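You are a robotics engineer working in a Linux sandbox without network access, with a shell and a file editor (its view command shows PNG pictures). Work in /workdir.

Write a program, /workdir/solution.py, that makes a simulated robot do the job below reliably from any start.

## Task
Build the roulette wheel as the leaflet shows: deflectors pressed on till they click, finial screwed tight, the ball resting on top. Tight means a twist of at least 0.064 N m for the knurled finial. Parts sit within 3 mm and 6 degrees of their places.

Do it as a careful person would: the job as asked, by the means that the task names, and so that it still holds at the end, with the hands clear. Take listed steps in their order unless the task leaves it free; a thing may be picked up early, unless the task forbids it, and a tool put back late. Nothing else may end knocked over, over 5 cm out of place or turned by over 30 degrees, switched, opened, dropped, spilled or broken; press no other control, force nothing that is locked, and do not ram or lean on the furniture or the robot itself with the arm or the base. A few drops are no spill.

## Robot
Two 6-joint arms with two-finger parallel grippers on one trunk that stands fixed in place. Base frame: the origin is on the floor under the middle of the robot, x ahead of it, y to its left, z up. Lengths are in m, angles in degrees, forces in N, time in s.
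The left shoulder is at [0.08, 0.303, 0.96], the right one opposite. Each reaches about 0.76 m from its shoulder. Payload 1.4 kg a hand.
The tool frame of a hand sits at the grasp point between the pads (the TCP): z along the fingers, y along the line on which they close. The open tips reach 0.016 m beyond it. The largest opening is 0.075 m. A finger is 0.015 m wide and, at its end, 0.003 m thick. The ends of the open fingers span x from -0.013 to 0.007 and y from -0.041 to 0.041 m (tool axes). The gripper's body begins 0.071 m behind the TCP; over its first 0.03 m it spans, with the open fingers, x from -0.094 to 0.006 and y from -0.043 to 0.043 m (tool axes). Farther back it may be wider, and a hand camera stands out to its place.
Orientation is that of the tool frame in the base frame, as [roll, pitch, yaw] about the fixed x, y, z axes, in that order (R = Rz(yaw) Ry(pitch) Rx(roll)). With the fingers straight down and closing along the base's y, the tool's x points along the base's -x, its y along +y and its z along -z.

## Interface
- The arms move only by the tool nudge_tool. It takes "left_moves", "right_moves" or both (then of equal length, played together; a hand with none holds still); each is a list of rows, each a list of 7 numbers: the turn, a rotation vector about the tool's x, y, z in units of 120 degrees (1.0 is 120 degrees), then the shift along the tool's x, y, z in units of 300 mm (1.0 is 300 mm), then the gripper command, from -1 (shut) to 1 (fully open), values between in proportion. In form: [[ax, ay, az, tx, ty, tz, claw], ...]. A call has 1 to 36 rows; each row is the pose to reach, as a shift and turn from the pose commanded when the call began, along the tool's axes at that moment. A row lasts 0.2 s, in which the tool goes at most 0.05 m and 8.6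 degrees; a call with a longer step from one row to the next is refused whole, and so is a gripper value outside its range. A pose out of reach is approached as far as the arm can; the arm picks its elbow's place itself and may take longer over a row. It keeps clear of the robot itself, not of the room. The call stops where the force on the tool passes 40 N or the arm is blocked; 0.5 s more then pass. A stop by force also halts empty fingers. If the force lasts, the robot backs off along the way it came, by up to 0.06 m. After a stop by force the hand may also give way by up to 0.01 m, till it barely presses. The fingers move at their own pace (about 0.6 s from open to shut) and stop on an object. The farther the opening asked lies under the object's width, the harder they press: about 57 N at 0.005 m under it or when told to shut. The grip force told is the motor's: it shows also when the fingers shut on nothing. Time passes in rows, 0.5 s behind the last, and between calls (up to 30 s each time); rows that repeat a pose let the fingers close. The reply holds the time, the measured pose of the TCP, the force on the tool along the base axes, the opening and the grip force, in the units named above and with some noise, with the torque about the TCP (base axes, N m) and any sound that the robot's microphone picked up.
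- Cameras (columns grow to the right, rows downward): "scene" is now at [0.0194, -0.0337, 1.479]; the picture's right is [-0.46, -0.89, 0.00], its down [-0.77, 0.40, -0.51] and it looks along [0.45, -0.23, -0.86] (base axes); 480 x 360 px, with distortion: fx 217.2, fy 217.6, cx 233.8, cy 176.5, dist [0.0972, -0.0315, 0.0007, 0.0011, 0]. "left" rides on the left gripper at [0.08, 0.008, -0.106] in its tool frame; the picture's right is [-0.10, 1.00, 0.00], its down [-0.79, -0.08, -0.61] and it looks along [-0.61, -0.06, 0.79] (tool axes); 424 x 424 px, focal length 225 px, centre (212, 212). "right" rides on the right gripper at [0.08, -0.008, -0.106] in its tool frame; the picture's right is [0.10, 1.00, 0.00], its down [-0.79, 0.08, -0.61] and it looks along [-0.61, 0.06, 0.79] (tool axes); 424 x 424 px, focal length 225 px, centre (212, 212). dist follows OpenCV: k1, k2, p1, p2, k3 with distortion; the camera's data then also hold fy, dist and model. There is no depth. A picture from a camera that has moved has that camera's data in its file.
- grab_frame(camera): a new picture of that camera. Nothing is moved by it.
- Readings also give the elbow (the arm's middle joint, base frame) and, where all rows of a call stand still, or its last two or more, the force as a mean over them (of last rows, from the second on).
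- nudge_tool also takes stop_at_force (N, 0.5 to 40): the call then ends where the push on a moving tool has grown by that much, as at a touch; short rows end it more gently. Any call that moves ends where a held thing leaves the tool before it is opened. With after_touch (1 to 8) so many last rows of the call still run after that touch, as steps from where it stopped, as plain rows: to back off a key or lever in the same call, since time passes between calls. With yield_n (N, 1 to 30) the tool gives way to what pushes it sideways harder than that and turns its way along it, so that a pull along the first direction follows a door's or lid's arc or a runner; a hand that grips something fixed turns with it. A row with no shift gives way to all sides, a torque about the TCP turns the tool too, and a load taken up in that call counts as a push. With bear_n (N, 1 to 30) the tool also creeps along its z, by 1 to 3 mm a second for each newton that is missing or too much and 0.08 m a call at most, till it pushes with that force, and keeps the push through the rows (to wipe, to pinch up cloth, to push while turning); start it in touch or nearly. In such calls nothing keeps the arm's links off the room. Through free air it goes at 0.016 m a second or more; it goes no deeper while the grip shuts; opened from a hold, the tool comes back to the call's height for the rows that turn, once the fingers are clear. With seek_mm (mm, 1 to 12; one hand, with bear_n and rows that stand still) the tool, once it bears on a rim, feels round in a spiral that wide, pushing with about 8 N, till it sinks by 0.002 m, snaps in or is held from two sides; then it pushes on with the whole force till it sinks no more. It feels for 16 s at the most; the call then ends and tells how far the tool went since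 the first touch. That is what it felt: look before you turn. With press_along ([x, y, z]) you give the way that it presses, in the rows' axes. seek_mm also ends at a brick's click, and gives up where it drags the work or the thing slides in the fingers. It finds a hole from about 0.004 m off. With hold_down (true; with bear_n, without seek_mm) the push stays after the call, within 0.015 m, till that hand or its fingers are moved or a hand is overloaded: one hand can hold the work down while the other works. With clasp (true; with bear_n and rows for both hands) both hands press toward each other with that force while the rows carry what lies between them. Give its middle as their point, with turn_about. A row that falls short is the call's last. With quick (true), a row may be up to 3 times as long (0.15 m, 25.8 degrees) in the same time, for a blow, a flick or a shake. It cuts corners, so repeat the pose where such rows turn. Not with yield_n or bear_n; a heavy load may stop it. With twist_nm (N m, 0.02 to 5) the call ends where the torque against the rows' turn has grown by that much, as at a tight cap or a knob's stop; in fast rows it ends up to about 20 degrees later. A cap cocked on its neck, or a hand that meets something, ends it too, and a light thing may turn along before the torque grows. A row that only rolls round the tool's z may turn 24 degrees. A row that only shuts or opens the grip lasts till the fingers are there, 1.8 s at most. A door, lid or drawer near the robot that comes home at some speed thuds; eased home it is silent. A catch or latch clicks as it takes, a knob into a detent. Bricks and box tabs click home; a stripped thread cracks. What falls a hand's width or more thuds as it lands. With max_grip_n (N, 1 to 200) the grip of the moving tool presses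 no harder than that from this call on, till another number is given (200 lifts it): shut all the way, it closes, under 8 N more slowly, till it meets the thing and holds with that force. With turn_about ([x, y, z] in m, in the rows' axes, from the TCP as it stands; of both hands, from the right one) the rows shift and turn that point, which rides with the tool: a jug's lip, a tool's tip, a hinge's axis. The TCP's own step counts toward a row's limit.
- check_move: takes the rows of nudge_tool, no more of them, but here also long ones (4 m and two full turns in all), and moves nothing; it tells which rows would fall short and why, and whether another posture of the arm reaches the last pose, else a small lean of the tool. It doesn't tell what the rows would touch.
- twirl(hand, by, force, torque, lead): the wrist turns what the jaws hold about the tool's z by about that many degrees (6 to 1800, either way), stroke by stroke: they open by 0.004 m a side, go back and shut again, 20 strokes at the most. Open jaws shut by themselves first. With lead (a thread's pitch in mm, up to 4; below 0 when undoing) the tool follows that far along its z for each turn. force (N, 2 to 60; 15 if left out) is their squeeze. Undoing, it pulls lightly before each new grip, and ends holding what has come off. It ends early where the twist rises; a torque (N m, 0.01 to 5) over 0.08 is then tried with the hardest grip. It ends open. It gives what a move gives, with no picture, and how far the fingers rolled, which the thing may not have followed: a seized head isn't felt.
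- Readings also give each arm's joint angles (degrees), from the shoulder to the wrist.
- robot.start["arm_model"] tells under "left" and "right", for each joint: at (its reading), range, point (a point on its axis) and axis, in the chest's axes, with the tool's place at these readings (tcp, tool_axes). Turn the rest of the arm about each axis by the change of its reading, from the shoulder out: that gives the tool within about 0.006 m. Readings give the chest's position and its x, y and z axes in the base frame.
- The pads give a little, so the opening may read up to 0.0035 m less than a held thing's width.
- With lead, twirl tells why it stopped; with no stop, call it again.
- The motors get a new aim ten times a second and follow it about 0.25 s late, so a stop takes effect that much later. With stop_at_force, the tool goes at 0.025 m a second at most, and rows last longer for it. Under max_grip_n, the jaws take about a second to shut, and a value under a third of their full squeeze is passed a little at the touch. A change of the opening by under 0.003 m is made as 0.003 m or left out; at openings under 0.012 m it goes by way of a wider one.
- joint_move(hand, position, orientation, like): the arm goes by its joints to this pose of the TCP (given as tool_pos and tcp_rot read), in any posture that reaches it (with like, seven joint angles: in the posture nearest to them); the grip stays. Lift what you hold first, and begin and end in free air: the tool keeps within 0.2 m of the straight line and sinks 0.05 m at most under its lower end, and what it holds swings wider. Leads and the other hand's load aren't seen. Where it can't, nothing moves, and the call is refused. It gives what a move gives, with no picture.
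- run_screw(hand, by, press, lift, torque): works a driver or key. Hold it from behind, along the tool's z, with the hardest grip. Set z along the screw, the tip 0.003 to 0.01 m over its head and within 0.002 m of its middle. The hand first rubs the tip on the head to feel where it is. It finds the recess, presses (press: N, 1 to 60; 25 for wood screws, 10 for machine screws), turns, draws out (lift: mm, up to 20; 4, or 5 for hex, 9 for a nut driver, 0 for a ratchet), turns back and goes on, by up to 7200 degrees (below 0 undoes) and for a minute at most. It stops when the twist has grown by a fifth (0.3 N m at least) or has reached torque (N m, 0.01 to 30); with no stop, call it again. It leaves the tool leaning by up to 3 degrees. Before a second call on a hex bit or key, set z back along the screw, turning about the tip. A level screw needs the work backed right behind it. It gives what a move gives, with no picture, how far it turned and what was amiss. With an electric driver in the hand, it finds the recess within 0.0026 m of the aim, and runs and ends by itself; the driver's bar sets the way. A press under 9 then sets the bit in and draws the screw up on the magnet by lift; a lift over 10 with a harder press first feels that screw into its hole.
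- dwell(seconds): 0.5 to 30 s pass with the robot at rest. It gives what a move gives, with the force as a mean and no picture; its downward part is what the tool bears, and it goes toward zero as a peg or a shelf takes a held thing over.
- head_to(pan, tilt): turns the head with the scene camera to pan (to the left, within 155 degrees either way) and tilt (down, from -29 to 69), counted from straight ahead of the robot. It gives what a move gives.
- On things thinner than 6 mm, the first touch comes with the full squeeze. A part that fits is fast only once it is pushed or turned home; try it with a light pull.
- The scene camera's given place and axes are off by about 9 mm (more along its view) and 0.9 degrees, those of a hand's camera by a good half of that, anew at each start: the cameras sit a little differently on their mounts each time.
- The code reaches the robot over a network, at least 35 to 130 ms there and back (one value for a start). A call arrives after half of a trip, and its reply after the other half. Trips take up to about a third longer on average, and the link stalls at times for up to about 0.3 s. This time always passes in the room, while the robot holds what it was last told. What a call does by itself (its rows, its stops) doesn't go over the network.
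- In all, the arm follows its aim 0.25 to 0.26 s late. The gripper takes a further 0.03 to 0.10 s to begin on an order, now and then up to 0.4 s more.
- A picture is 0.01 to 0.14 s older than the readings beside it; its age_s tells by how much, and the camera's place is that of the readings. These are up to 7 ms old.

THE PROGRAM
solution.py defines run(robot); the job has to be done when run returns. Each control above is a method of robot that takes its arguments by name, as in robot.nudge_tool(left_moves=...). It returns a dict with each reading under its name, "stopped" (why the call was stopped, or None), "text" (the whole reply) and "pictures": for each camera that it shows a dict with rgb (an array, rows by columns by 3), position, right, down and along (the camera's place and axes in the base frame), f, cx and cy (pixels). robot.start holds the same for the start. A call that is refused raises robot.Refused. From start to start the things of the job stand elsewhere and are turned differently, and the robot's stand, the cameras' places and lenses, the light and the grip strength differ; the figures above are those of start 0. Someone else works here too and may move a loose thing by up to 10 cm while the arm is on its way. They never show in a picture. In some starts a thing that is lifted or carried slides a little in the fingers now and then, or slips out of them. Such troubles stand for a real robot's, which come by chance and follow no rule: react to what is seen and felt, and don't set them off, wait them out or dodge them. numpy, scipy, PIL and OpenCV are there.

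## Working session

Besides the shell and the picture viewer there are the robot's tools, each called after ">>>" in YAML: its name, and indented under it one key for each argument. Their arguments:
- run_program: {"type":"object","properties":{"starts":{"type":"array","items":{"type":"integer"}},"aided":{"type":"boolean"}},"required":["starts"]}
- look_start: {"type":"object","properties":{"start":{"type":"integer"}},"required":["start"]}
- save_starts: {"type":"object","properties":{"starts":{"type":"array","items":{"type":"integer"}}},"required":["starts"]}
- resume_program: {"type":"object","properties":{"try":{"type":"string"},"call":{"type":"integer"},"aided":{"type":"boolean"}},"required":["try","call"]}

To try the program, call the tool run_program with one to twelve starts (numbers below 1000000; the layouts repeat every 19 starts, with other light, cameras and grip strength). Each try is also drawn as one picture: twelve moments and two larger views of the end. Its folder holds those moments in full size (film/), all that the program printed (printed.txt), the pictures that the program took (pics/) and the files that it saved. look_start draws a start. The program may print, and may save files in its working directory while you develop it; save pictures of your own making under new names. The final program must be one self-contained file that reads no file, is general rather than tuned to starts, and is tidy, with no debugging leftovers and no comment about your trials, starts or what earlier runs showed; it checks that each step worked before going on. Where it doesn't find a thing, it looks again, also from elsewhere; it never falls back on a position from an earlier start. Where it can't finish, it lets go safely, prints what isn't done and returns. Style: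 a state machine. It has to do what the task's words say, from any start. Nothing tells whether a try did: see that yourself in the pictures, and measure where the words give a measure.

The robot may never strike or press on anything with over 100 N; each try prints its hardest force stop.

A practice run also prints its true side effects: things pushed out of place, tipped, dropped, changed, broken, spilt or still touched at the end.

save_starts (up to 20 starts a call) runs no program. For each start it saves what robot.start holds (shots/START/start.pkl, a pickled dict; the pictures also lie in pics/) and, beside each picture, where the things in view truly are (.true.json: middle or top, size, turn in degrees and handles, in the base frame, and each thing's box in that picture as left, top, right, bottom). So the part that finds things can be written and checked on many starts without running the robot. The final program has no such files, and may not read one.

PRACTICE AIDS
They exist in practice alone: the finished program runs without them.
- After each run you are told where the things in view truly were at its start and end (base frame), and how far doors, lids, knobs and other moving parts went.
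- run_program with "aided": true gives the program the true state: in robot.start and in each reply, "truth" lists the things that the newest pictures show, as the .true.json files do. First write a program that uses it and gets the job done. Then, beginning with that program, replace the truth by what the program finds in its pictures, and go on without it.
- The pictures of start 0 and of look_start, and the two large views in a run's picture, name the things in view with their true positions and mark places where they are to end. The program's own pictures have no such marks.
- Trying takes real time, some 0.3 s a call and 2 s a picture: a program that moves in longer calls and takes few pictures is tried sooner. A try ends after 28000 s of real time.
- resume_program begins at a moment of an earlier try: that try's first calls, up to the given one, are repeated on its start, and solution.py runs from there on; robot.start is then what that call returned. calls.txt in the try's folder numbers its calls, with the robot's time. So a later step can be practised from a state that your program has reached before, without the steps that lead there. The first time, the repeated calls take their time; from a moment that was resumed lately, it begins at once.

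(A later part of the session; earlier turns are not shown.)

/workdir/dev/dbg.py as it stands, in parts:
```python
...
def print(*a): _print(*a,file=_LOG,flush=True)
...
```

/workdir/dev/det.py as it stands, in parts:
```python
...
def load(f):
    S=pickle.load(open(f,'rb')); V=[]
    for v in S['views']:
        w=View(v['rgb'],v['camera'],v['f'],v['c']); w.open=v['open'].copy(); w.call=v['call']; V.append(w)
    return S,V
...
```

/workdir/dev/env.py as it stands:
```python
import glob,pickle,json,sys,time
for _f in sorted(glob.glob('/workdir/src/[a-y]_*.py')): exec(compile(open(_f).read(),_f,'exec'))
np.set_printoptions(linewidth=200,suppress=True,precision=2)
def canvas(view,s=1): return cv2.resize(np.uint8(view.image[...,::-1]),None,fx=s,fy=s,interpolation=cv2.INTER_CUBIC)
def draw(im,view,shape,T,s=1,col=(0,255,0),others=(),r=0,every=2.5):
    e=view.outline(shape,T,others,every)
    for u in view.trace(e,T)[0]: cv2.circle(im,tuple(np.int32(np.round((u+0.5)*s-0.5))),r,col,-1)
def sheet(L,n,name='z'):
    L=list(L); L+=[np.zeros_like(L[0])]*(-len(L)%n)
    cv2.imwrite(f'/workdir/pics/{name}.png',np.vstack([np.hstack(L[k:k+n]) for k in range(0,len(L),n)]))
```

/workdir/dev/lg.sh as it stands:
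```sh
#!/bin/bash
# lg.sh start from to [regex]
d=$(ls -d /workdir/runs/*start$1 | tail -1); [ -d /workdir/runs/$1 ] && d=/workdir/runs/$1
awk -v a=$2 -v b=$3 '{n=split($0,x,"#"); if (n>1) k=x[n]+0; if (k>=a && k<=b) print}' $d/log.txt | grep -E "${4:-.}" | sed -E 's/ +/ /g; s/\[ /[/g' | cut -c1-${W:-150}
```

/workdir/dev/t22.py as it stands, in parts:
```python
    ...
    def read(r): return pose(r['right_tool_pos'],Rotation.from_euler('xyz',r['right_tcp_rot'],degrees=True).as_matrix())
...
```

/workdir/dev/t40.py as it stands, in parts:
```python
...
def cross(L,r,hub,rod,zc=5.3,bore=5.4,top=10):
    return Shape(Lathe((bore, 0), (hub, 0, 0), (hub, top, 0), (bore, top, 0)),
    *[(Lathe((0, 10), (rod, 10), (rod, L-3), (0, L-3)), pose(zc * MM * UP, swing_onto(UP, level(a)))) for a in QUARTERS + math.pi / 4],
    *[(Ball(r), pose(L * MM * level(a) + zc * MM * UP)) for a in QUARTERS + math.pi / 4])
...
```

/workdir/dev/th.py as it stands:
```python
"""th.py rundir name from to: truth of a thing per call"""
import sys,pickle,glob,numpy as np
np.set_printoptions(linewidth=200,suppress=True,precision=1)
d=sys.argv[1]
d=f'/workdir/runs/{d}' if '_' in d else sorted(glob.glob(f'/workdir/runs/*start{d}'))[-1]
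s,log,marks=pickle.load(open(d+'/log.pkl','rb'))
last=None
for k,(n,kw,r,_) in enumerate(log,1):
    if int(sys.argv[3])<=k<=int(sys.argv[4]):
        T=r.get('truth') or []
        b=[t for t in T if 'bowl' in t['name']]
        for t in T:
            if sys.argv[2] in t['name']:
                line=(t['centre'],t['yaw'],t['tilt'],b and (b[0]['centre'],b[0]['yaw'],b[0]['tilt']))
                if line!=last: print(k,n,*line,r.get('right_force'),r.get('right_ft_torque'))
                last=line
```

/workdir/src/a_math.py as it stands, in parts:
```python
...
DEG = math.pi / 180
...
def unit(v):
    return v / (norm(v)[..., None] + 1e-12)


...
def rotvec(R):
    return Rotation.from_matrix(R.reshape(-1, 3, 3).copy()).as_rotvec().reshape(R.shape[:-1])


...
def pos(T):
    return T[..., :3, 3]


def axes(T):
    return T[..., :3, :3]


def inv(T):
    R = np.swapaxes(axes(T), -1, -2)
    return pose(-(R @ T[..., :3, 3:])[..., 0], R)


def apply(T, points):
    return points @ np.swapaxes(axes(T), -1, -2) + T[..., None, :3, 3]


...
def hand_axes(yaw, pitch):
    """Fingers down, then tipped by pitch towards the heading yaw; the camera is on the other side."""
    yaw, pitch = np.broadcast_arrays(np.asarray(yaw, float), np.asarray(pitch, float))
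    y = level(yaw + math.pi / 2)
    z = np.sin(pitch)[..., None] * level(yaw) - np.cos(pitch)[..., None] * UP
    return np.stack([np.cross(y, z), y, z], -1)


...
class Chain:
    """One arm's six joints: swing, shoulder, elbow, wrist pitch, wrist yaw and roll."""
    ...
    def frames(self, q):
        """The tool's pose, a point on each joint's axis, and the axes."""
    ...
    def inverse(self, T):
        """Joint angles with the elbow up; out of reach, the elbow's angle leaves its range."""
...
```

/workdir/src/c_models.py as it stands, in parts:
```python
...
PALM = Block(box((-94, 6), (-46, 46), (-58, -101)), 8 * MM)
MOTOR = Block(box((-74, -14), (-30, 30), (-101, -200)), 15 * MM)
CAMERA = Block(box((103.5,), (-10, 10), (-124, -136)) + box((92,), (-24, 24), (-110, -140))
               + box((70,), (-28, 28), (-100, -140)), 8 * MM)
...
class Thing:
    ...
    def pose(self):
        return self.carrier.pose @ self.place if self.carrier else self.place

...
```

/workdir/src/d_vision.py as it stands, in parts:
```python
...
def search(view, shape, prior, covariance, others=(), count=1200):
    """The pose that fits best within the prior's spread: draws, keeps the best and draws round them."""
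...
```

View /workdir/runs/042_start6/film.png

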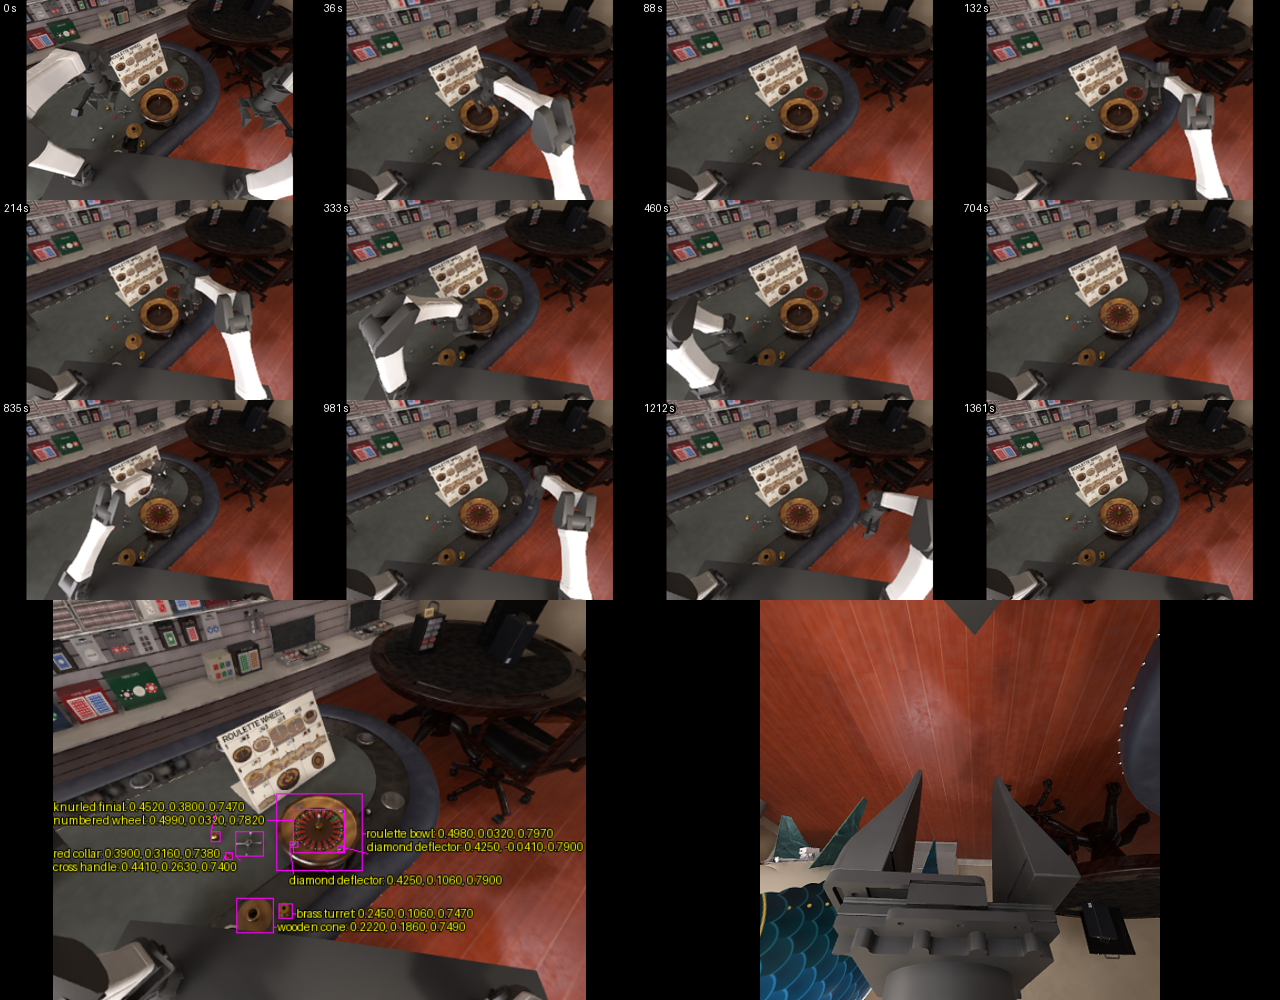

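```bash
cd /workdir; W=140 dev/lg.sh 6 130 260 'STATE (PICK|FIT|VER|SEA)|carry|dab|lower|height|TRUTH|gripped|HEARD|blocked|FIT:|VERIFY:|PICK:|The |STOPP|found' | head -70; python3 dev/th.py 6 cone 1 730 | head
```

```text
gripped 11.30 53.90 [0.06 -0.33 0.02 -0.23 -0.14 -0.33] #137
STATE FIT 12 219.70 cpu 46 #138
dab 0 [0.23 -0.78 5.13] [0. 0. 0.] [-1.3 1.7 1.3] #150
 HEARD snap call 151
lower 0.00 [-1.33 1.18 0.19] [-0.4 0.5 7.8] snap None #151
STATE VERIFY 12 219.70 cpu 48 #154
height deflector 0.56 -1.00 #155
 TRUTH diamond deflector [-103.94 0.71 55. ] yaw 1.0 tilt 0
 TRUTH diamond deflector [0.71 -103.94 55. ] yaw 180.0 tilt 0
carry deflector 3.12 left 29.00 seat [0. 0.1 0.05] #155
carry deflector 3.12 left 29.00 seat [0. 0.1 0.05] #157
STATE PICK 11 219.70 cpu 48 #157
PICK: the left arm was stopped: out of reach
carry deflector 4.65 left -11.00 table [0.35 0.31 0.73] #159
carry cone inf None None table None #161
The cone is not where it seemed to be.
STATE SEARCH 11 219.70 cpu 51 #167
found cone [0.22 0.18 0.75] 0.03 #175
carry deflector 4.56 left -11.00 table [0.41 0.39 0.73] #175
STATE PICK 11 219.70 cpu 56 #175
gripped 11.50 54.20 [-1.01 0.95 -0.56 0.04 -0.02 -0.14] #186
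carry deflector 2.68 left 41.00 seat [0.1 0. 0.05] #197
carry deflector 2.68 left 41.00 seat [0.1 0. 0.05] #199
STATE PICK 11 219.70 cpu 57 #199
gripped 11.30 53.60 [-0.2 1.31 -0.28 -0.1 -0.1 -0.59] #212
STATE FIT 11 219.70 cpu 58 #213
dab 0 [0. -0.79 4.83] [0. 0. 0.] [-2.3 1.2 1.1] #227
lower 11.00 [-4.12 4.05 8.8 ] [-1.2 0.7 0.2] None #228
dab 1 [2.09 -1.71 7.06] [0. 0. 0.] [-1.9 1.5 2.2] #237
lower 11.00 [4.1 -3.93 8.89] [-1.7 1.1 0.3] None #238
dab 2 [0.8 -0.65 3.61] [0. 0. 0.] [0.2 1. 0.3] #247
lower 0.00 [-0.14 -0.03 -1.02] [1.2 -0.9 8.8] None #248
 HEARD snap call 249
 STOPPED stopped in row 7 (left hand): the arm was blocked; the commanded pose is now the call 249
lower 0.00 [1.04 -1.16 0.57] [-1.1 0.7 2.2] snap stopped in row 7 (left hand): the arm was blocked; the commanded pose is now the measured o
STATE VERIFY 11 219.70 cpu 59 #252
height deflector 0.65 0.00 #253
 TRUTH diamond deflector [-103.94 0.71 55. ] yaw 1.0 tilt 0
 TRUTH diamond deflector [103.94 0.71 55. ] yaw 0.0 tilt 0
carry deflector 5.14 left 29.00 seat [0. 0.1 0.05] #253
carry deflector 5.14 left 29.00 seat [0. 0.1 0.05] #255
STATE PICK 10 219.70 cpu 62 #255
PICK: the deflector does not show under the hand
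carry deflector inf None None table None #259
1 nudge_tool [0.317, 0.171, 0.749] 38.0 0 ([0.498, 0.032, 0.797], -45.0, 0) [0.2, 0.3, 0.3] [0.01, -0.02, -0.02]
84 nudge_tool [0.317, 0.172, 0.749] 38.0 0 ([0.498, 0.032, 0.797], -45.0, 0) [0.9, -0.2, 0.9] [0.0, -0.03, -0.01]
85 grab_frame [0.316, 0.172, 0.749] 38.0 0 ([0.498, 0.032, 0.797], -45.0, 0) None None
86 nudge_tool [0.222, 0.186, 0.749] 38.0 0 ([0.498, 0.032, 0.797], -45.0, 0) [0.2, -0.5, 0.2] [-0.03, -0.02, 0.01]
```

```bash
cd /workdir; W=150 dev/lg.sh 6 385 500 | grep -vE '^(see (bowl|leaf|coll|cross|fini|defl|turr)|held|STATE CH)' | head -90; python3 - <<'E'
import pickle
s,log,m=pickle.load(open('/workdir/runs/042_start6/log.pkl','rb'))
for k in (158,159,249):
    print(k,log[k-1][0],log[k-1][2].get('text','')[:600].replace('\n',' | '))
E
```

```text
aligned 116.00 [0.51 0.58 -0.16 0.13 -0.12 -0.12] #391
dab 0 [-0.02 -0.31 98.28] [-0. 0. 0.] [-0.7 -0.8 -0.7] #401
rests [-0.02 -0.31 98.28] #401
wriggle 86.00 [1.91 1.06 84.36] [2.3 1. -0.1] #403
lower 69.36 [1.6 0.59 72.86] [-2.9 -1.7 0.2] None #404
lower 57.86 [1.74 0.53 61.38] [0. 0.9 0. ] None #405
lower 46.38 [1.93 0.51 49.79] [0. 0.7 0.5] None #406
lower 34.79 [1.73 0.2 37.31] [0.8 0.4 0.6] None #407
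lower 22.31 [2.03 0.34 25.71] [-0.5 0. -0.3] None #408
lower 19.50 [1.57 0.23 20.84] [-1.1 -0.5 1.6] None #409
STATE VERIFY 8 635.20 cpu 76 #412
height bearing 0.91 -1.00 #413
 TRUTH ball bearing [0.71 0.71 25. ] yaw 101.0 tilt 0
carry wheel 4.10 right 53.00 seat [0. 0. 0.03] #413
STATE INSPECT 7 635.20 cpu 77 #413
see wheel 0.69 289 1.15 [0.03 -0.7 -1.46 -0.2 0.05 -0.03] #416
carry wheel 4.10 right 53.00 seat [0. 0. 0.03] #416
STATE PICK 7 639.80 cpu 79 #416
see wheel 0.74 225 12.91 [3.11 -0.37 -0.55 -0.12 -0.13 -0.07] #419
settled [2.82 -0.89 5.54 0.34 -0.68 -0.09] #420
see wheel 0.62 275 15.48 [1.82 1.19 -0.88 -0.13 0.06 0.03] #421
settled [-1.3 -0.54 -2.11 -0.09 0.22 -0.04] #423
see wheel 0.59 320 11.46 [1.05 0.33 -0.07 -0.28 0.32 0.01] #424
settled [0.13 0.09 -0.31 -0.03 0.14 -0.1 ] #427
see wheel 0.37 317 14.09 [0.69 0.1 -1.3 0.23 -0.26 -0.03] #428
gripped 21.40 54.40 [-0.95 0.3 2.86 -0.58 -0.87 -0.37] #429
STATE FIT 7 654.90 cpu 80 #430
aligned 106.00 [-0.34 1.04 0.21 -0.15 -0.3 0.03] #435
dab 0 [-1.3 2.04 88.03] [-0. 0. 0.] [-0.9 -1. -1.4] #445
rests [-1.3 2.04 88.03] #445
wriggle 76.00 [1.83 -0.01 82.49] [-1.8 -1.8 1.1] #449
lower 67.49 [3.42 1.63 82.32] [-2.2 -2.6 3. ] None #450
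lower 67.49 [6.06 3.81 81.68] [-3.6 -0.5 1.3] None #451
lower 67.49 [6.49 2.08 81.29] [-0.4 -1. 0.1] None #452
blocked [5.76 3.53 3.49] [2.3 1.5 -1.9] #454
FIT: something is in the way of the right hand
STATE RECOVER 7 691.90 cpu 82 #457
STATE VERIFY 7 692.70 cpu 82 #458
height wheel 0.78 7.50 #459
height wheel 0.78 0.50 #462
 TRUTH numbered wheel [0.71 0.71 47. ] yaw -2.0 tilt 0
carry cone 1.55 right 25.00 seat [0. 0. 0.04] #462
STATE INSPECT 6 697.20 cpu 83 #462
see cone 1.18 210 1.01 [-0.34 0.32 0.93 0.13 0.24 0.01] #465
carry cone 1.55 right 25.00 seat [0. 0. 0.04] #465
STATE PICK 6 704.20 cpu 85 #465
see cone -0.01 227 2.26 [0.81 -1.84 -2.16 -0.4 0.09 -0.08] #469
PICK: the cone does not show under the hand
STATE RECOVER 6 721.10 cpu 85 #469
carry cone inf None None table None #470
STATE INSPECT 6 724.40 cpu 85 #470
see cone 1.14 210 0.85 [-0.2 0.14 0.82 0.21 0.15 0. ] #473
carry cone 2.12 right 25.00 seat [0. 0. 0.04] #473
STATE PICK 6 731.80 cpu 86 #473
see cone 1.03 231 6.94 [-1.93 0.18 -1.23 -0.63 0.53 0.13] #477
blocked [20.85 20.85 20.85] [0.3 -0.1 0.1] #479
PICK: something is in the way of the right hand
STATE RECOVER 6 750.10 cpu 87 #479
carry cone 2.29 right 25.00 seat [0. 0. 0.04] #480
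STATE INSPECT 6 753.00 cpu 88 #480
see cone 1.14 210 1.36 [-0.36 0.01 1.18 0.13 0.25 -0. ] #483
carry cone 2.29 right 25.00 seat [0. 0. 0.04] #483
STATE PICK 6 761.30 cpu 89 #483
see cone 1.05 228 3.88 [-1.13 0.45 -1.42 -0.08 0.59 0.02] #487
blocked [26.19 7.85 4.69 4.49] [-0.6 -0.9 0.7] #490
PICK: something is in the way of the right hand
STATE RECOVER 6 781.50 cpu 89 #490
carry cone 3.49 left 21.00 seat [0. 0. 0.04] #491
STATE INSPECT 6 784.80 cpu 90 #491
see cone 1.16 210 1.54 [-0.02 0.14 1.08 0.22 0.22 0.01] #494
carry cone 3.49 left 21.00 seat [0. 0. 0.04] #494
STATE PICK 6 793.00 cpu 91 #494
see cone 0.00 225 0.10 [-0.18 0.21 -0.18 -0.01 0.09 0. ] #497
PICK: the cone does not show under the hand
STATE RECOVER 6 793.00 cpu 92 #497
carry cone inf None None table None #498
STATE INSPECT 6 793.00 cpu 92 #498
The cone is not where it seemed to be.
STATE SEARCH 6 793.00 cpu 92 #498
scan left [0.26 0.2 0.74] 18 #500
158 nudge_tool clock: 316.6 | left_tool_pos: [0.233, 0.3909, 0.7987] | left_tcp_rot: [-175.2, 23.4, 172.8] | left_force: [0.9, 0.6, -0.2] | left_ft_torque: [0.01, 0.0, 0.0] | left_gripper_width: 0.0175 | left_gripper_force: 0.1 | left_joint angles: [-35.8, -6.1, 0.0, 156.2, 15.7, 70.7, -41.6] | left_elbow: [0.0541, 0.295, 1.223] | left hand out of reach, approached as far as the arm can: row 11 (row 11: the arm would meet the robot's body; short by 0.003 m and 6.0 degrees) | right_tool_pos: [0.1743, -0.467, 1.0714] | right_tcp_rot: [179.9, 20.5, 125.0] | right_force: [0.9, -1.4, 0.9] | right_ft_torque: [-0.03, 0.03, 0.02] | right_gripp
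159 nudge_tool clock: 319.7 | left_tool_pos: [0.2325, 0.3907, 0.9066] | left_tcp_rot: [-175.1, 23.2, 172.8] | left_force: [1.1, 0.1, 0.4] | left_ft_torque: [0.0, 0.01, 0.03] | left_gripper_width: 0.0175 | left_gripper_force: 0.0 | left_joint angles: [-35.8, -22.1, 0.0, 138.8, 49.3, 70.7, -41.6] | left_elbow: [-0.0042, 0.2539, 1.2049] | right_tool_pos: [0.1743, -0.467, 1.0714] | right_tcp_rot: [179.9, 20.5, 125.0] | right_force: [0.5, -0.2, 0.3] | right_ft_torque: [-0.03, 0.01, 0.01] | right_gripper_width: 0.0751 | right_gripper_force: 0.1 | right_joint angles: [-55.8, -20.1, 0.0, 99.5, 80.0, 89.6, -0.8] | right_elbow: [0.0199, -0.242, 1.20
249 nudge_tool clock: 425.9 | left_tool_pos: [0.5673, -0.0347, 0.8037] | left_tcp_rot: [-178.5, 38.9, 137.8] | left_force: [-1.1, 0.7, 2.2] | left_ft_torque: [-0.02, -0.08, 0.01] | left_gripper_width: 0.0113 | left_gripper_force: 53.7 | left_joint angles: [31.8, 61.0, 0.0, 58.6, 22.1, 82.0, -8.2] | left_elbow: [0.2729, 0.1681, 1.0882] | right_tool_pos: [0.174, -0.4669, 1.0714] | right_tcp_rot: [179.8, 20.5, 125.0] | right_force: [0.9, -0.7, -0.5] | right_ft_torque: [0.0, 0.01, 0.0] | right_gripper_width: 0.0751 | right_gripper_force: 0.1 | right_joint angles: [-55.9, -20.1, 0.0, 99.6, 80.1, 89.5, -0.8] | right_elbow: [0.0203, -0.2412, 1.20
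```

```bash
cd /workdir; python3 - <<'E'
import pickle,glob,re,collections
s,log,m=pickle.load(open('/workdir/runs/042_start6/log.pkl','rb'))
for k in (466,467,468,475,476,478,479,486,488,489,490,495,496):
    r=log[k-1][2]
    if 'text' in r: print(k,r['right_tool_pos'],r['right_tcp_rot'],r['right_joint angles'],r['right_elbow'],[l for l in r['text'].split('\n') if 'reach' in l])
print()
C=collections.Counter()
for f in sorted(glob.glob('/workdir/runs/0[34]*/log.pkl')):
    try: s,log,m=pickle.load(open(f,'rb'))
    except Exception: continue
    for k,(n,kw,r,_) in enumerate(log,1):
        for l in r.get('text','').split('\n'):
            if 'out of reach' in l:
                side=l.split()[0]; why=re.search(r'\(row \d+: ([^;]*)',l)
                why=why.group(1) if why else l
                C[why]+=1
                if C[why]<14: print(f[14:25],k,side,r[side+'_tool_pos'],r[side+'_joint angles'],l[l.find('(row'):][:110])
print(C)
E
python3 dev/ov.py 6 0 465 469 477 497
```

```text
466 [0.1752, -0.4686, 1.0743] [179.5, 20.4, 125.5] [-56.2, -19.4, 0.0, 98.3, 80.6, 88.9, -1.5] [0.022, -0.2441, 1.2087] []
467 [0.201, 0.1972, 0.8195] [175.8, 23.8, 179.0] [76.8, 55.7, 0.0, 58.7, 55.8, 112.2, 75.0] [0.1151, -0.0679, 1.1091] []
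468 [0.2013, 0.1973, 0.8196] [175.7, 23.8, 178.9] [76.7, 55.7, 0.0, 58.7, 55.7, 112.1, 74.9] [0.1151, -0.0679, 1.1091] []
475 [0.2132, 0.1895, 0.8259] [176.7, 27.7, -120.8] [72.6, 44.1, 0.0, 80.7, 27.4, 92.9, 11.8] [0.121, -0.1059, 1.1502] ["right hand out of reach, approached as far as the arm can: row 34 (row 34: the arm would meet the robot's body; short by 0.009 m and 1.0 degrees)"]
476 [0.2134, 0.1895, 0.8261] [176.6, 27.7, -120.8] [72.5, 44.1, 0.0, 80.7, 27.4, 92.9, 11.8] [0.121, -0.1059, 1.1502] []
478 [0.2133, 0.1896, 0.8261] [176.6, 27.7, -120.8] [72.6, 44.1, 0.0, 80.7, 27.4, 92.9, 11.8] [0.121, -0.1059, 1.1502] ["right hand out of reach, approached as far as the arm can: row 1 (row 1: the arm would meet the robot's body; short by 0.003 m and 0.0 degrees)"]
479 [0.2133, 0.1896, 0.8261] [176.6, 27.7, -120.8] [72.6, 44.1, 0.0, 80.7, 27.4, 92.9, 11.8] [0.121, -0.1059, 1.1502] ["right hand out of reach, approached as far as the arm can: row 2 (row 2: the arm would meet the robot's body; short by 0.011 m and 0.0 degrees)"]
486 [0.2138, 0.1965, 0.8346] [-177.2, 28.8, -58.4] [69.7, 48.3, 0.0, 70.5, 40.3, 69.6, -47.4] [0.135, -0.0961, 1.1361] []
488 [0.2154, 0.1988, 0.8074] [-177.7, 29.4, -57.7] [69.3, 51.1, 0.0, 71.8, 36.4, 68.4, -48.4] [0.14, -0.089, 1.126] ["right hand out of reach, approached as far as the arm can: row 5 (row 5: the arm would meet the robot's body; short by 0.005 m and 0.0 degrees)"]
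489 [0.216, 0.1971, 0.8026] [-178.3, 29.3, -58.1] [69.1, 51.8, 0.0, 71.7, 36.5, 68.2, -48.4] [0.1411, -0.0879, 1.123] ["right hand out of reach, approached as far as the arm can: row 3 (row 3: the arm would meet the robot's body; short by 0.006 m and 1.0 degrees)"]
490 [0.216, 0.1971, 0.8023] [-178.3, 29.3, -58.1] [69.1, 51.8, 0.0, 71.7, 36.5, 68.2, -48.4] [0.1409, -0.0871, 1.1231] ["right hand out of reach, approached as far as the arm can: row 1 (row 1: the arm would meet the robot's body; short by 0.008 m and 1.0 degrees)"]
495 [0.1819, -0.4715, 1.0658] [179.3, 18.8, 125.5] [-55.2, -17.4, 0.0, 98.9, 79.7, 89.0, -0.7] [0.0259, -0.252, 1.2121] []
496 [0.1819, -0.4715, 1.0657] [179.3, 18.8, 125.5] [-55.2, -17.4, 0.0, 98.9, 79.7, 89.0, -0.7] [0.0259, -0.252, 1.2121] []

031_start16 1 right [0.3017, -0.4146, 1.0311] [-21.7, 8.6, 0.0, 83.5, 87.6, 90.2, -21.7] (row 4: joint 4 at its end (1 is at the shoulder); short by 0.005 m and 0.0 degrees)
031_start16 3 left [0.3136, 0.3559, 1.0313] [-10.4, 7.7, 0.0, 84.7, 87.6, 90.5, -10.2] (row 4: joint 4 at its end (1 is at the shoulder); short by 0.005 m and 0.0 degrees)
031_start4/ 1 right [0.2676, -0.2875, 1.0332] [2.6, -3.5, 0.0, 95.8, 87.5, 89.7, 2.6] (row 1: joint 4 at its end (1 is at the shoulder); short by 0.007 m and 0.0 degrees)
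031_start4/ 3 left [0.3134, 0.35, 1.0307] [-9.1, 7.7, 0.0, 84.9, 87.7, 90.7, -9.0] (row 4: joint 4 at its end (1 is at the shoulder); short by 0.006 m and 0.0 degrees)
031_start4/ 37 right [0.2116, -0.3088, 0.8913] [-4.4, -10.9, 0.0, 135.4, 57.8, 89.2, 0.6] (row 16: the arm would meet the robot's body; short by 0.004 m and 0.0 degrees)
032_start10 1 right [0.3085, -0.2451, 1.0326] [10.5, 6.4, 0.0, 85.7, 87.6, 89.8, 10.5] (row 4: joint 4 at its end (1 is at the shoulder); short by 0.004 m and 0.0 degrees)
032_start10 3 left [0.3046, 0.3808, 1.0303] [-15.4, 7.1, 0.0, 85.6, 87.4, 90.5, -15.3] (row 4: joint 4 at its end (1 is at the shoulder); short by 0.005 m and 0.0 degrees)
032_start13 1 right [0.2862, -0.4238, 1.034] [-24.3, 6.0, 0.0, 85.9, 87.4, 90.6, -24.2] (row 5: joint 4 at its end (1 is at the shoulder); short by 0.006 m and 0.0 degrees)
032_start13 3 left [0.2298, 0.4938, 1.0353] [-41.9, 4.2, 0.0, 87.6, 87.6, 90.6, -41.7] (row 5: joint 4 at its end (1 is at the shoulder); short by 0.004 m and 0.0 degrees)
032_start13 191 left [0.3713, -0.0587, 0.9195] [53.3, 55.9, 0.0, 35.6, 87.7, 87.7, -70.2] (row 13: joint 4 at its end (1 is at the shoulder); short by 0.007 m and 0.0 degrees)
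032_start15 1 right [0.3006, -0.3797, 1.0327] [-15.4, 3.0, 0.0, 89.0, 84.5, 90.3, -16.0] (row 5: joint 4 at its end (1 is at the shoulder); short by 0.004 m and 0.0 degrees)
032_start15 3 left [0.3153, 0.3469, 1.0301] [-8.6, 7.9, 0.0, 84.8, 87.5, 90.6, -8.4] (row 4: joint 4 at its end (1 is at the shoulder); short by 0.005 m and 0.0 degrees)
032_start15 113 right [0.5139, -0.095, 0.9094] [24.2, 56.5, 0.0, 36.3, 74.4, 89.2, -1.6] (row 15: joint 4 at its end (1 is at the shoulder); short by 0.01 m and 1.0 degrees)
032_start15 114 right [0.5337, -0.0841, 0.7901] [24.5, 72.7, 0.0, 32.0, 65.8, 89.6, -1.2] (row 5: the arm can't take that pose from this posture; short by 0.026 m and 2.0 degrees)
032_start15 115 right [0.5101, -0.0994, 0.9318] [23.9, 53.1, 0.0, 37.7, 75.1, 89.3, -1.8] (row 15: joint 4 at its end (1 is at the shoulder); short by 0.011 m and 1.0 degrees)
032_start3/ 278 right [0.3085, -0.3028, 0.8381] [-0.1, -20.3, 0.0, 163.2, -3.9, 93.0, 8.1] (row 3: the arm would meet the robot's body; short by 0.016 m and 0.0 degrees)
032_start8/ 228 right [0.2124, -0.3467, 0.8844] [-16.8, -9.7, 0.0, 135.9, 55.0, 90.3, 0.1] (row 13: the arm would meet the robot's body; short by 0.004 m and 0.0 degrees)
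032_start8/ 251 right [0.6012, -0.2879, 0.8162] [9.1, 79.3, 0.0, 16.1, 83.5, 100.5, -93.8] (row 5: the arm can't take that pose from this posture; short by 0.005 m and 0.0 degrees)
032_start8/ 278 right [0.5991, -0.2864, 0.7565] [5.2, 71.7, 0.0, 42.3, 66.2, 88.9, -117.6] (row 1: joint 6 at its end (1 is at the shoulder); short by 0.004 m and 1.0 degrees)
032_start8/ 280 right [0.5987, -0.2868, 0.7565] [5.2, 71.7, 0.0, 42.3, 66.3, 88.8, -117.6] (row 1: joint 6 at its end (1 is at the shoulder); short by 0.004 m and 1.0 degrees)
032_start8/ 284 right [0.5985, -0.2853, 0.7564] [5.3, 71.4, 0.0, 43.0, 65.8, 88.9, -117.7] (row 1: joint 6 at its end (1 is at the shoulder); short by 0.011 m and 2.0 degrees)
032_start8/ 286 right [0.5983, -0.285, 0.756] [5.4, 71.7, 0.0, 42.5, 66.3, 88.9, -117.7] (row 1: joint 6 at its end (1 is at the shoulder); short by 0.004 m and 2.0 degrees)
032_start8/ 288 right [0.5983, -0.284, 0.7558] [5.5, 71.1, 0.0, 43.9, 65.1, 88.8, -117.7] (row 1: joint 6 at its end (1 is at the shoulder); short by 0.009 m and 2.0 degrees)
032_start9/ 39 right [0.2202, -0.3171, 0.8815] [-4.9, -10.0, 0.0, 136.8, 53.5, 91.6, 1.8] (row 15: the arm would meet the robot's body; short by 0.007 m and 0.0 degrees)
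032_start9/ 274 right [0.369, -0.9176, 0.9339] [-62.9, 72.9, 0.0, 15.6, 35.4, 92.2, 0.6] (row 1: the arm is stretched; short by 0.011 m and 0.0 degrees)
032_start9/ 311 right [0.3793, -0.8808, 0.9281] [-59.3, 69.3, 0.0, 19.6, 42.1, 99.6, 6.8] (row 5: the arm is stretched; short by 0.031 m and 3.0 degrees)
035_start5/ 311 right [0.2157, -0.2906, 0.8901] [2.9, -11.6, 0.0, 136.0, 56.4, 90.3, 3.2] (row 18: the arm would meet the robot's body; short by 0.008 m and 1.0 degrees)
035_start5/ 355 right [0.2134, -0.329, 0.8849] [-11.4, -10.5, 0.0, 136.4, 55.3, 90.3, 3.3] (row 11: the arm would meet the robot's body; short by 0.005 m and 1.0 degrees)
036_start11 41 right [0.2113, -0.3462, 0.9031] [-17.0, -14.8, 0.0, 134.8, 58.2, 90.0, -0.1] (row 8: the arm would meet the robot's body; short by 0.005 m and 1.0 degrees)
036_start5/ 32 right [0.2144, -0.2725, 0.8899] [10.1, -10.7, 0.0, 135.5, 56.6, 90.8, 3.0] (row 14: the arm would meet the robot's body; short by 0.008 m and 1.0 degrees)
036_start5/ 184 right [0.2165, -0.3251, 0.8842] [-9.0, -10.1, 0.0, 136.3, 54.9, 91.1, 3.8] (row 18: the arm would meet the robot's body; short by 0.003 m and 0.0 degrees)
036_start5/ 213 right [0.2185, -0.2651, 0.8814] [12.8, -10.0, 0.0, 136.7, 53.4, 91.0, 2.7] (row 14: the arm would meet the robot's body; short by 0.012 m and 1.0 degrees)
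036_start5/ 338 right [0.3064, -0.3204, 0.8221] [-3.5, -12.6, 0.0, 160.0, -2.5, 92.6, 2.7] (row 1: the arm would meet the robot's body; short by 0.008 m and 0.0 degrees)
036_start8/ 242 right [0.2104, -0.3485, 0.8823] [-17.7, -9.2, 0.0, 136.2, 54.8, 90.0, -0.7] (row 13: the arm would meet the robot's body; short by 0.008 m and 0.0 degrees)
037_start8/ 452 right [0.3521, -0.4862, 0.7958] [-37.1, 19.9, 0.0, 127.6, 20.6, 95.5, 94.6] (row 20: the arm would meet the robot's body; short by 0.005 m and 1.0 degrees)
Counter({'joint 4 at its end (1 is at the shoulder)': 86, "the arm would meet the robot's body": 24, 'joint 6 at its end (1 is at the shoulder)': 5, "the arm can't take that pose from this posture": 2, 'the arm is stretched': 2})
```

View /workdir/pics/z.png

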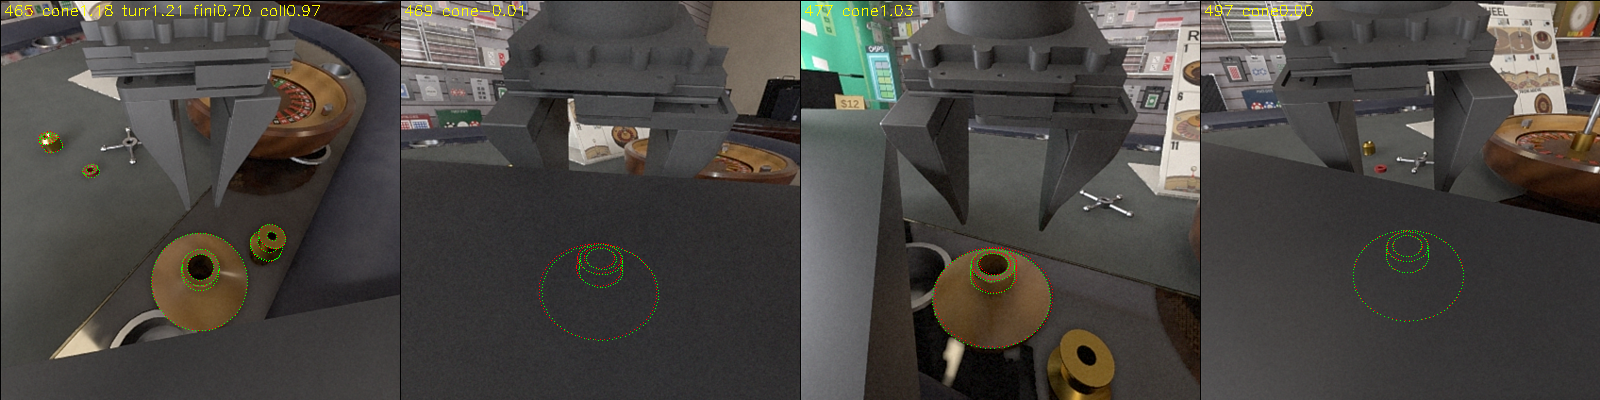

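```bash
cd /workdir; cat > dev/t42.py <<'E'
exec(open('/workdir/dev/env.py').read())
start,log,marks=pickle.load(open('/workdir/runs/042_start6/log.pkl','rb'))
# edge pixels read from the sheet (400 px tiles of 424 px pictures)
E={465:[(130,340),(398,295)],469:[(402-400,165),(798-400,182)],497:[(1202-1200,160),(1598-1200,228)],477:[(897-800,150),(905-800,395)]}
A=[];b=[]
for n,px in E.items():
    m=[m for m in marks if m[0]==n][0]; p=list(log[n-1][2]['pictures'].values())[0]
    cam=m[2]; r=[np.append((np.array(u)*424/400-212)/p['f'],1)@axes(cam).T for u in px]
    N=unit(np.cross(*r)); print(n,pos(cam),N, N@pos(cam))
    A.append(N[[0,2]]); b.append(N[[0,2]]@pos(cam)[[0,2]])
print(np.linalg.lstsq(np.array(A),np.array(b),rcond=None)[0], np.array(A)@np.linalg.lstsq(np.array(A),np.array(b),rcond=None)[0]-b)
for f in sorted(glob.glob('/workdir/runs/0[34]*/log.pkl')):
    try: s,log,m=pickle.load(open(f,'rb'))
    except Exception: continue
    for k,(n,kw,r,_) in enumerate(log,1):
        for l in r.get('text','').split('\n'):
            if 'meet the robot' in l:
                side=l.split()[0]
                T=pose(r[side+'_tool_pos'],Rotation.from_euler('xyz',r[side+'_tcp_rot'],degrees=True).as_matrix())
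                ch=Chain([0.06,0.3 if side=='left' else -0.3,0.96]); q=ch.inverse(T); _,P,_=ch.frames(q)
                cam=apply(T,CAMERA.corners); mo=apply(T,MOTOR.corners); pa=apply(T,PALM.corners)
                print(f[14:25],k,side[0],'cam',apply(T,np.array([[.09,0,-.125]]))[0]*1e3//1,'minx',int(cam[:,0].min()*1e3),'motor',mo[mo[:,0].argmin()]*1e3//1,'wrist',P[3]*1e3//1,P[4]*1e3//1,'elbow',int(q[2]/DEG))
E
python3 dev/t42.py; python3 -c "
import pickle;s=pickle.load(open('/workdir/runs/042_start6/log.pkl','rb'))[0];print(s['chest position'],[ (j['point'],j['axis']) for j in s['arm_model']['left']['joints']][:2] if 'joints' in s['arm_model']['left'] else s['arm_model']['left'].keys())"
```

```text
465 [0.15 0.2  0.96] [0.4  0.1  0.91] 0.9572305051834867
469 [0.09 0.18 0.88] [0.56 0.04 0.83] 0.7863224883409453
497 [0.1  0.13 0.89] [0.59 0.07 0.8 ] 0.7872128484729926
477 [0.17 0.07 0.89] [ 0.65 -0.72  0.26] 0.2870955956632604
[0.11 0.92] [-0.05  0.04  0.03 -0.03]
031_start4/ 37 r cam [ 127. -303. 1019.] minx 112 motor [ 227. -342.  991.] wrist [ 265. -316. 1129.] [ 262. -316. 1055.] elbow 135
032_start3/ 278 r cam [ 159. -284.  873.] minx 141 motor [ 183. -324.  996.] wrist [ 183. -301. 1048.] [ 232. -301.  992.] elbow 163
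032_start8/ 228 r cam [ 129. -321. 1011.] minx 113 motor [ 219. -380.  985.] wrist [ 259. -361. 1123.] [ 258. -360. 1049.] elbow 135
032_start9/ 39 r cam [ 131. -304. 1006.] minx 117 motor [ 231. -346.  983.] wrist [ 265. -318. 1121.] [ 265. -318. 1047.] elbow 136
035_start5/ 311 r cam [ 127. -290. 1016.] minx 113 motor [ 230. -320.  991.] wrist [ 263. -290. 1129.] [ 262. -290. 1055.] elbow 135
035_start5/ 355 r cam [ 129. -307. 1011.] minx 113 motor [ 221. -362.  985.] wrist [ 261. -341. 1124.] [ 259. -341. 1050.] elbow 136
036_start11 41 r cam [ 121. -319. 1025.] minx 105 motor [ 210. -378. 1103.] wrist [ 246. -357. 1144.] [ 248. -358. 1070.] elbow 134
036_start5/ 32 r cam [ 127. -282. 1016.] minx 113 motor [ 226. -240.  990.] wrist [ 263. -264. 1129.] [ 261. -265. 1055.] elbow 135
036_start5/ 184 r cam [ 131. -304. 1010.] minx 116 motor [ 225. -356.  985.] wrist [ 264. -333. 1123.] [ 262. -333. 1049.] elbow 136
036_start5/ 213 r cam [ 129. -279. 1006.] minx 114 motor [ 226. -230. 1080.] wrist [ 261. -255. 1121.] [ 261. -255. 1047.] elbow 136
036_start5/ 338 r cam [ 161. -302.  872.] minx 143 motor [ 199. -336.  993.] wrist [ 204. -309. 1043.] [ 246. -312.  983.] elbow 160
036_start8/ 242 r cam [ 128. -324. 1010.] minx 112 motor [ 218. -383.  982.] wrist [ 259. -364. 1121.] [ 257. -363. 1047.] elbow 136
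037_start8/ 452 r cam [ 399. -396.  910.] minx 364 motor [ 259. -482.  990.] wrist [ 292. -477. 1033.] [ 304. -486.  961.] elbow 127
042_start6/ 158 l cam [103. 417. 877.] minx 85 motor [164. 386. 989.] wrist [ 194.  397. 1040.] [209. 407. 968.] elbow 156
042_start6/ 475 r cam [148.  67. 894.] minx 124 motor [ 155.  129. 1010.] wrist [ 191.  118. 1058.] [201. 151. 993.] elbow 80
042_start6/ 478 r cam [149.  67. 894.] minx 124 motor [ 156.  129. 1010.] wrist [ 191.  118. 1059.] [202. 151. 993.] elbow 80
042_start6/ 479 r cam [149.  67. 894.] minx 124 motor [ 156.  129. 1010.] wrist [ 191.  118. 1059.] [202. 151. 993.] elbow 80
042_start6/ 488 r cam [285.  78. 872.] minx 246 motor [178. 193. 930.] wrist [ 223.  134. 1043.] [232. 158. 973.] elbow 71
042_start6/ 489 r cam [286.  76. 867.] minx 247 motor [179. 192. 926.] wrist [ 225.  134. 1038.] [234. 158. 969.] elbow 71
042_start6/ 490 r cam [286.  76. 867.] minx 247 motor [179. 192. 925.] wrist [ 225.  134. 1038.] [234. 158. 968.] elbow 71
042_start6/ 635 r cam [284.  75. 879.] minx 245 motor [177. 191. 938.] wrist [ 223.  132. 1050.] [232. 156. 981.] elbow 71
042_start6/ 636 r cam [285.  75. 875.] minx 246 motor [178. 191. 934.] wrist [ 224.  132. 1047.] [233. 156. 977.] elbow 71
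042_start6/ 645 r cam [192.  60. 890.] minx 166 motor [ 174.  114. 1008.] wrist [ 198.  117. 1057.] [209. 152. 993.] elbow 80
042_start6/ 646 r cam [191.  60. 889.] minx 166 motor [ 173.  114. 1008.] wrist [ 197.  117. 1057.] [209. 152. 993.] elbow 80
[-0.0, 0.0001, 0.96] dict_keys(['at', 'range', 'point', 'axis', 'slides', 'tcp', 'tool_axes'])
```

View /workdir/start0/pics/000_scene.png

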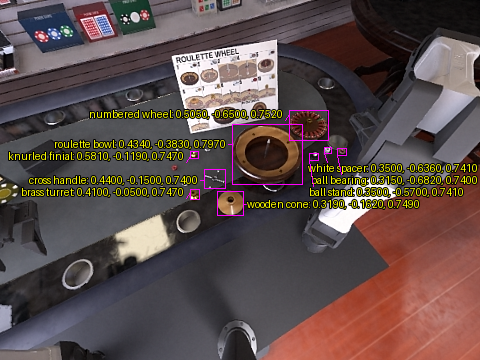

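```bash
cd /workdir; sed -i 's|(np.array(u)\*424/400-212)|-(np.array(u)*424/400-212)|' dev/t42.py; python3 dev/t42.py | head -5; python3 - <<'E'
exec(open('/workdir/dev/env.py').read())
s=pickle.load(open('/workdir/runs/042_start6/log.pkl','rb'))[0]
p=json.load(open('/workdir/start0/pics/000_scene.json'))
K=np.array([[p['f'],0,p['cx']],[0,p['fy'],p['cy']],[0,0,1]])
for u in [(388,266),(358,228),(100,328),(200,289),(290,359)]:
    r=np.append(cv2.undistortPoints(np.float32([[u]]),K,np.array(p['dist']))[0,0],1)@np.array([p['right'],p['down'],p['along']])
    print(u,[np.array(p['position'])+r*(z-p['position'][2])/r[2] for z in (0.85,0.87,0.89)])
E
cat src/a_math.py > solution.py; cat >> solution.py <<'E'

def run(robot):
    import re,pickle
    s=robot.start; out=[]
    for side,y in (('left',0.12),('left',0.5),('right',-0.05),('right',-0.55)):
        R=Rotation.from_euler('xyz',s[side+'_tcp_rot'],degrees=True).as_matrix(); T0=pose(s[side+'_tool_pos'],R)
        for z in (0.75,0.78,0.82,0.86):
            for yaw,pitch in ((0,0),(0,25),(70,0),(-70,0),(-70,25),(70,25)):
                xs=np.linspace(0.36,0.06,31)
                T=pose(np.column_stack([xs,0*xs+y,0*xs+z]),hand_axes(yaw*DEG,pitch*DEG))
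                rel=inv(T0)@T
                rows=np.column_stack([rotvec(axes(rel))/(120*DEG),pos(rel)/0.3,np.zeros(len(T))])
                try: t=robot.check_move(**{side+'_moves':rows.tolist()})['text']
                except robot.Refused as e: t='refused '+str(e)
                out.append((side,T,t))
    pickle.dump(out,open('probe.pkl','wb'))
    for o in out[:2]: print(o[2][-300:])
E
```

```text
465 [0.15 0.2  0.96] [-1.    0.03 -0.09] -0.2355961218401417
469 [0.09 0.18 0.88] [-0.34 -0.02 -0.94] -0.8627530789098389
497 [0.1  0.13 0.89] [-0.55 -0.05 -0.83] -0.807388864280305
477 [0.17 0.07 0.89] [-0.99  0.04  0.15] -0.034263071509268384
[0.16 0.85] [ 0.  0. -0. -0.]
(388, 266) [array([-0.08, -0.44,  0.85]), array([-0.07, -0.42,  0.87]), array([-0.07, -0.41,  0.89])]
(358, 228) [array([ 0.03, -0.44,  0.85]), array([ 0.03, -0.43,  0.87]), array([ 0.03, -0.41,  0.89])]
(100, 328) [array([0.13, 0.25, 0.85]), array([0.13, 0.25, 0.87]), array([0.12, 0.24, 0.89])]
(200, 289) [array([0.09, 0.02, 0.85]), array([0.09, 0.02, 0.87]), array([0.09, 0.02, 0.89])]
(290, 359) [array([-0.12, -0.1 ,  0.85]), array([-0.11, -0.1 ,  0.87]), array([-0.11, -0.1 ,  0.89])]
```

>>> run_program:
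  starts: [0]
  aided: true

```text
start 0: the program ran to its end; ended at 10 s after 96 calls; force stops 0; side effects: none; picture: runs/043_start0/film.png
truly, at the start (base frame, m): roulette bowl middle [0.434, -0.383, 0.797], turned -90.0 degrees; white spacer middle [0.35, -0.636, 0.741], turned 166.0 degrees; ball bearing middle [0.315, -0.682, 0.74], turned -172.0 degrees; numbered wheel middle [0.505, -0.65, 0.752], turned -94.0 degrees; wooden cone middle [0.319, -0.162, 0.749], turned -94.0 degrees; brass turret middle [0.41, -0.05, 0.747], turned 104.0 degrees; cross handle middle [0.44, -0.15, 0.74], turned 177.0 degrees; red collar middle [0.562, -0.026, 0.738], turned -53.0 degrees; roulette ball middle [0.35, -0.57, 0.753], turned -119.0 degrees; knurled finial middle [0.581, -0.119, 0.747], turned -111.0 degrees; diamond deflector middle [0.468, -0.038, 0.74], turned 63.0 degrees; diamond deflector middle [0.504, 0.044, 0.74], turned 151.0 degrees; ball stand middle [0.35, -0.57, 0.741], turned -119.0 degrees; brown chip carrier middle [0.556, 0.67, 0.87], turned -60.0 degrees
truly, at the end (base frame, m): roulette bowl middle [0.434, -0.383, 0.797], turned -90.0 degrees; white spacer middle [0.35, -0.636, 0.741], turned 166.0 degrees; ball bearing middle [0.315, -0.682, 0.74], turned -172.0 degrees; numbered wheel middle [0.505, -0.65, 0.752], turned -94.0 degrees; wooden cone middle [0.319, -0.162, 0.749], turned -94.0 degrees; brass turret middle [0.41, -0.05, 0.747], turned 104.0 degrees; cross handle middle [0.44, -0.15, 0.74], turned 177.0 degrees; red collar middle [0.562, -0.026, 0.738], turned -53.0 degrees; roulette ball middle [0.35, -0.57, 0.753], turned -119.0 degrees; knurled finial middle [0.581, -0.119, 0.747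], turned -111.0 degrees; diamond deflector middle [0.468, -0.038, 0.74], turned 63.0 degrees; diamond deflector middle [0.504, 0.044, 0.74], turned 151.0 degrees; ball stand middle [0.35, -0.57, 0.741], turned -119.0 degrees; brown chip carrier middle [0.556, 0.67, 0.87], turned -60.0 degrees
left hand would fall short: row 12, 13, 14, 15, 16, 17, 18, 19, 20, 21, 22, 23, 24, 25, 26, 27, 28, 29, 30, 31 (row 12: the arm would meet the robot's body; short by 0.004 m and 0.0 degrees; no clear posture reaches the last pose from here)
left hand would fall short: row 7, 8, 9, 10, 11, 12, 13, 14, 15, 16, 17, 18, 19, 20, 21, 22, 23, 24, 25, 26, 27, 28, 29, 30, 31 (row 7: the arm would meet the robot's body; short by 0.009 m and 0.0 degrees; no clear posture reaches the last pose from here)
```

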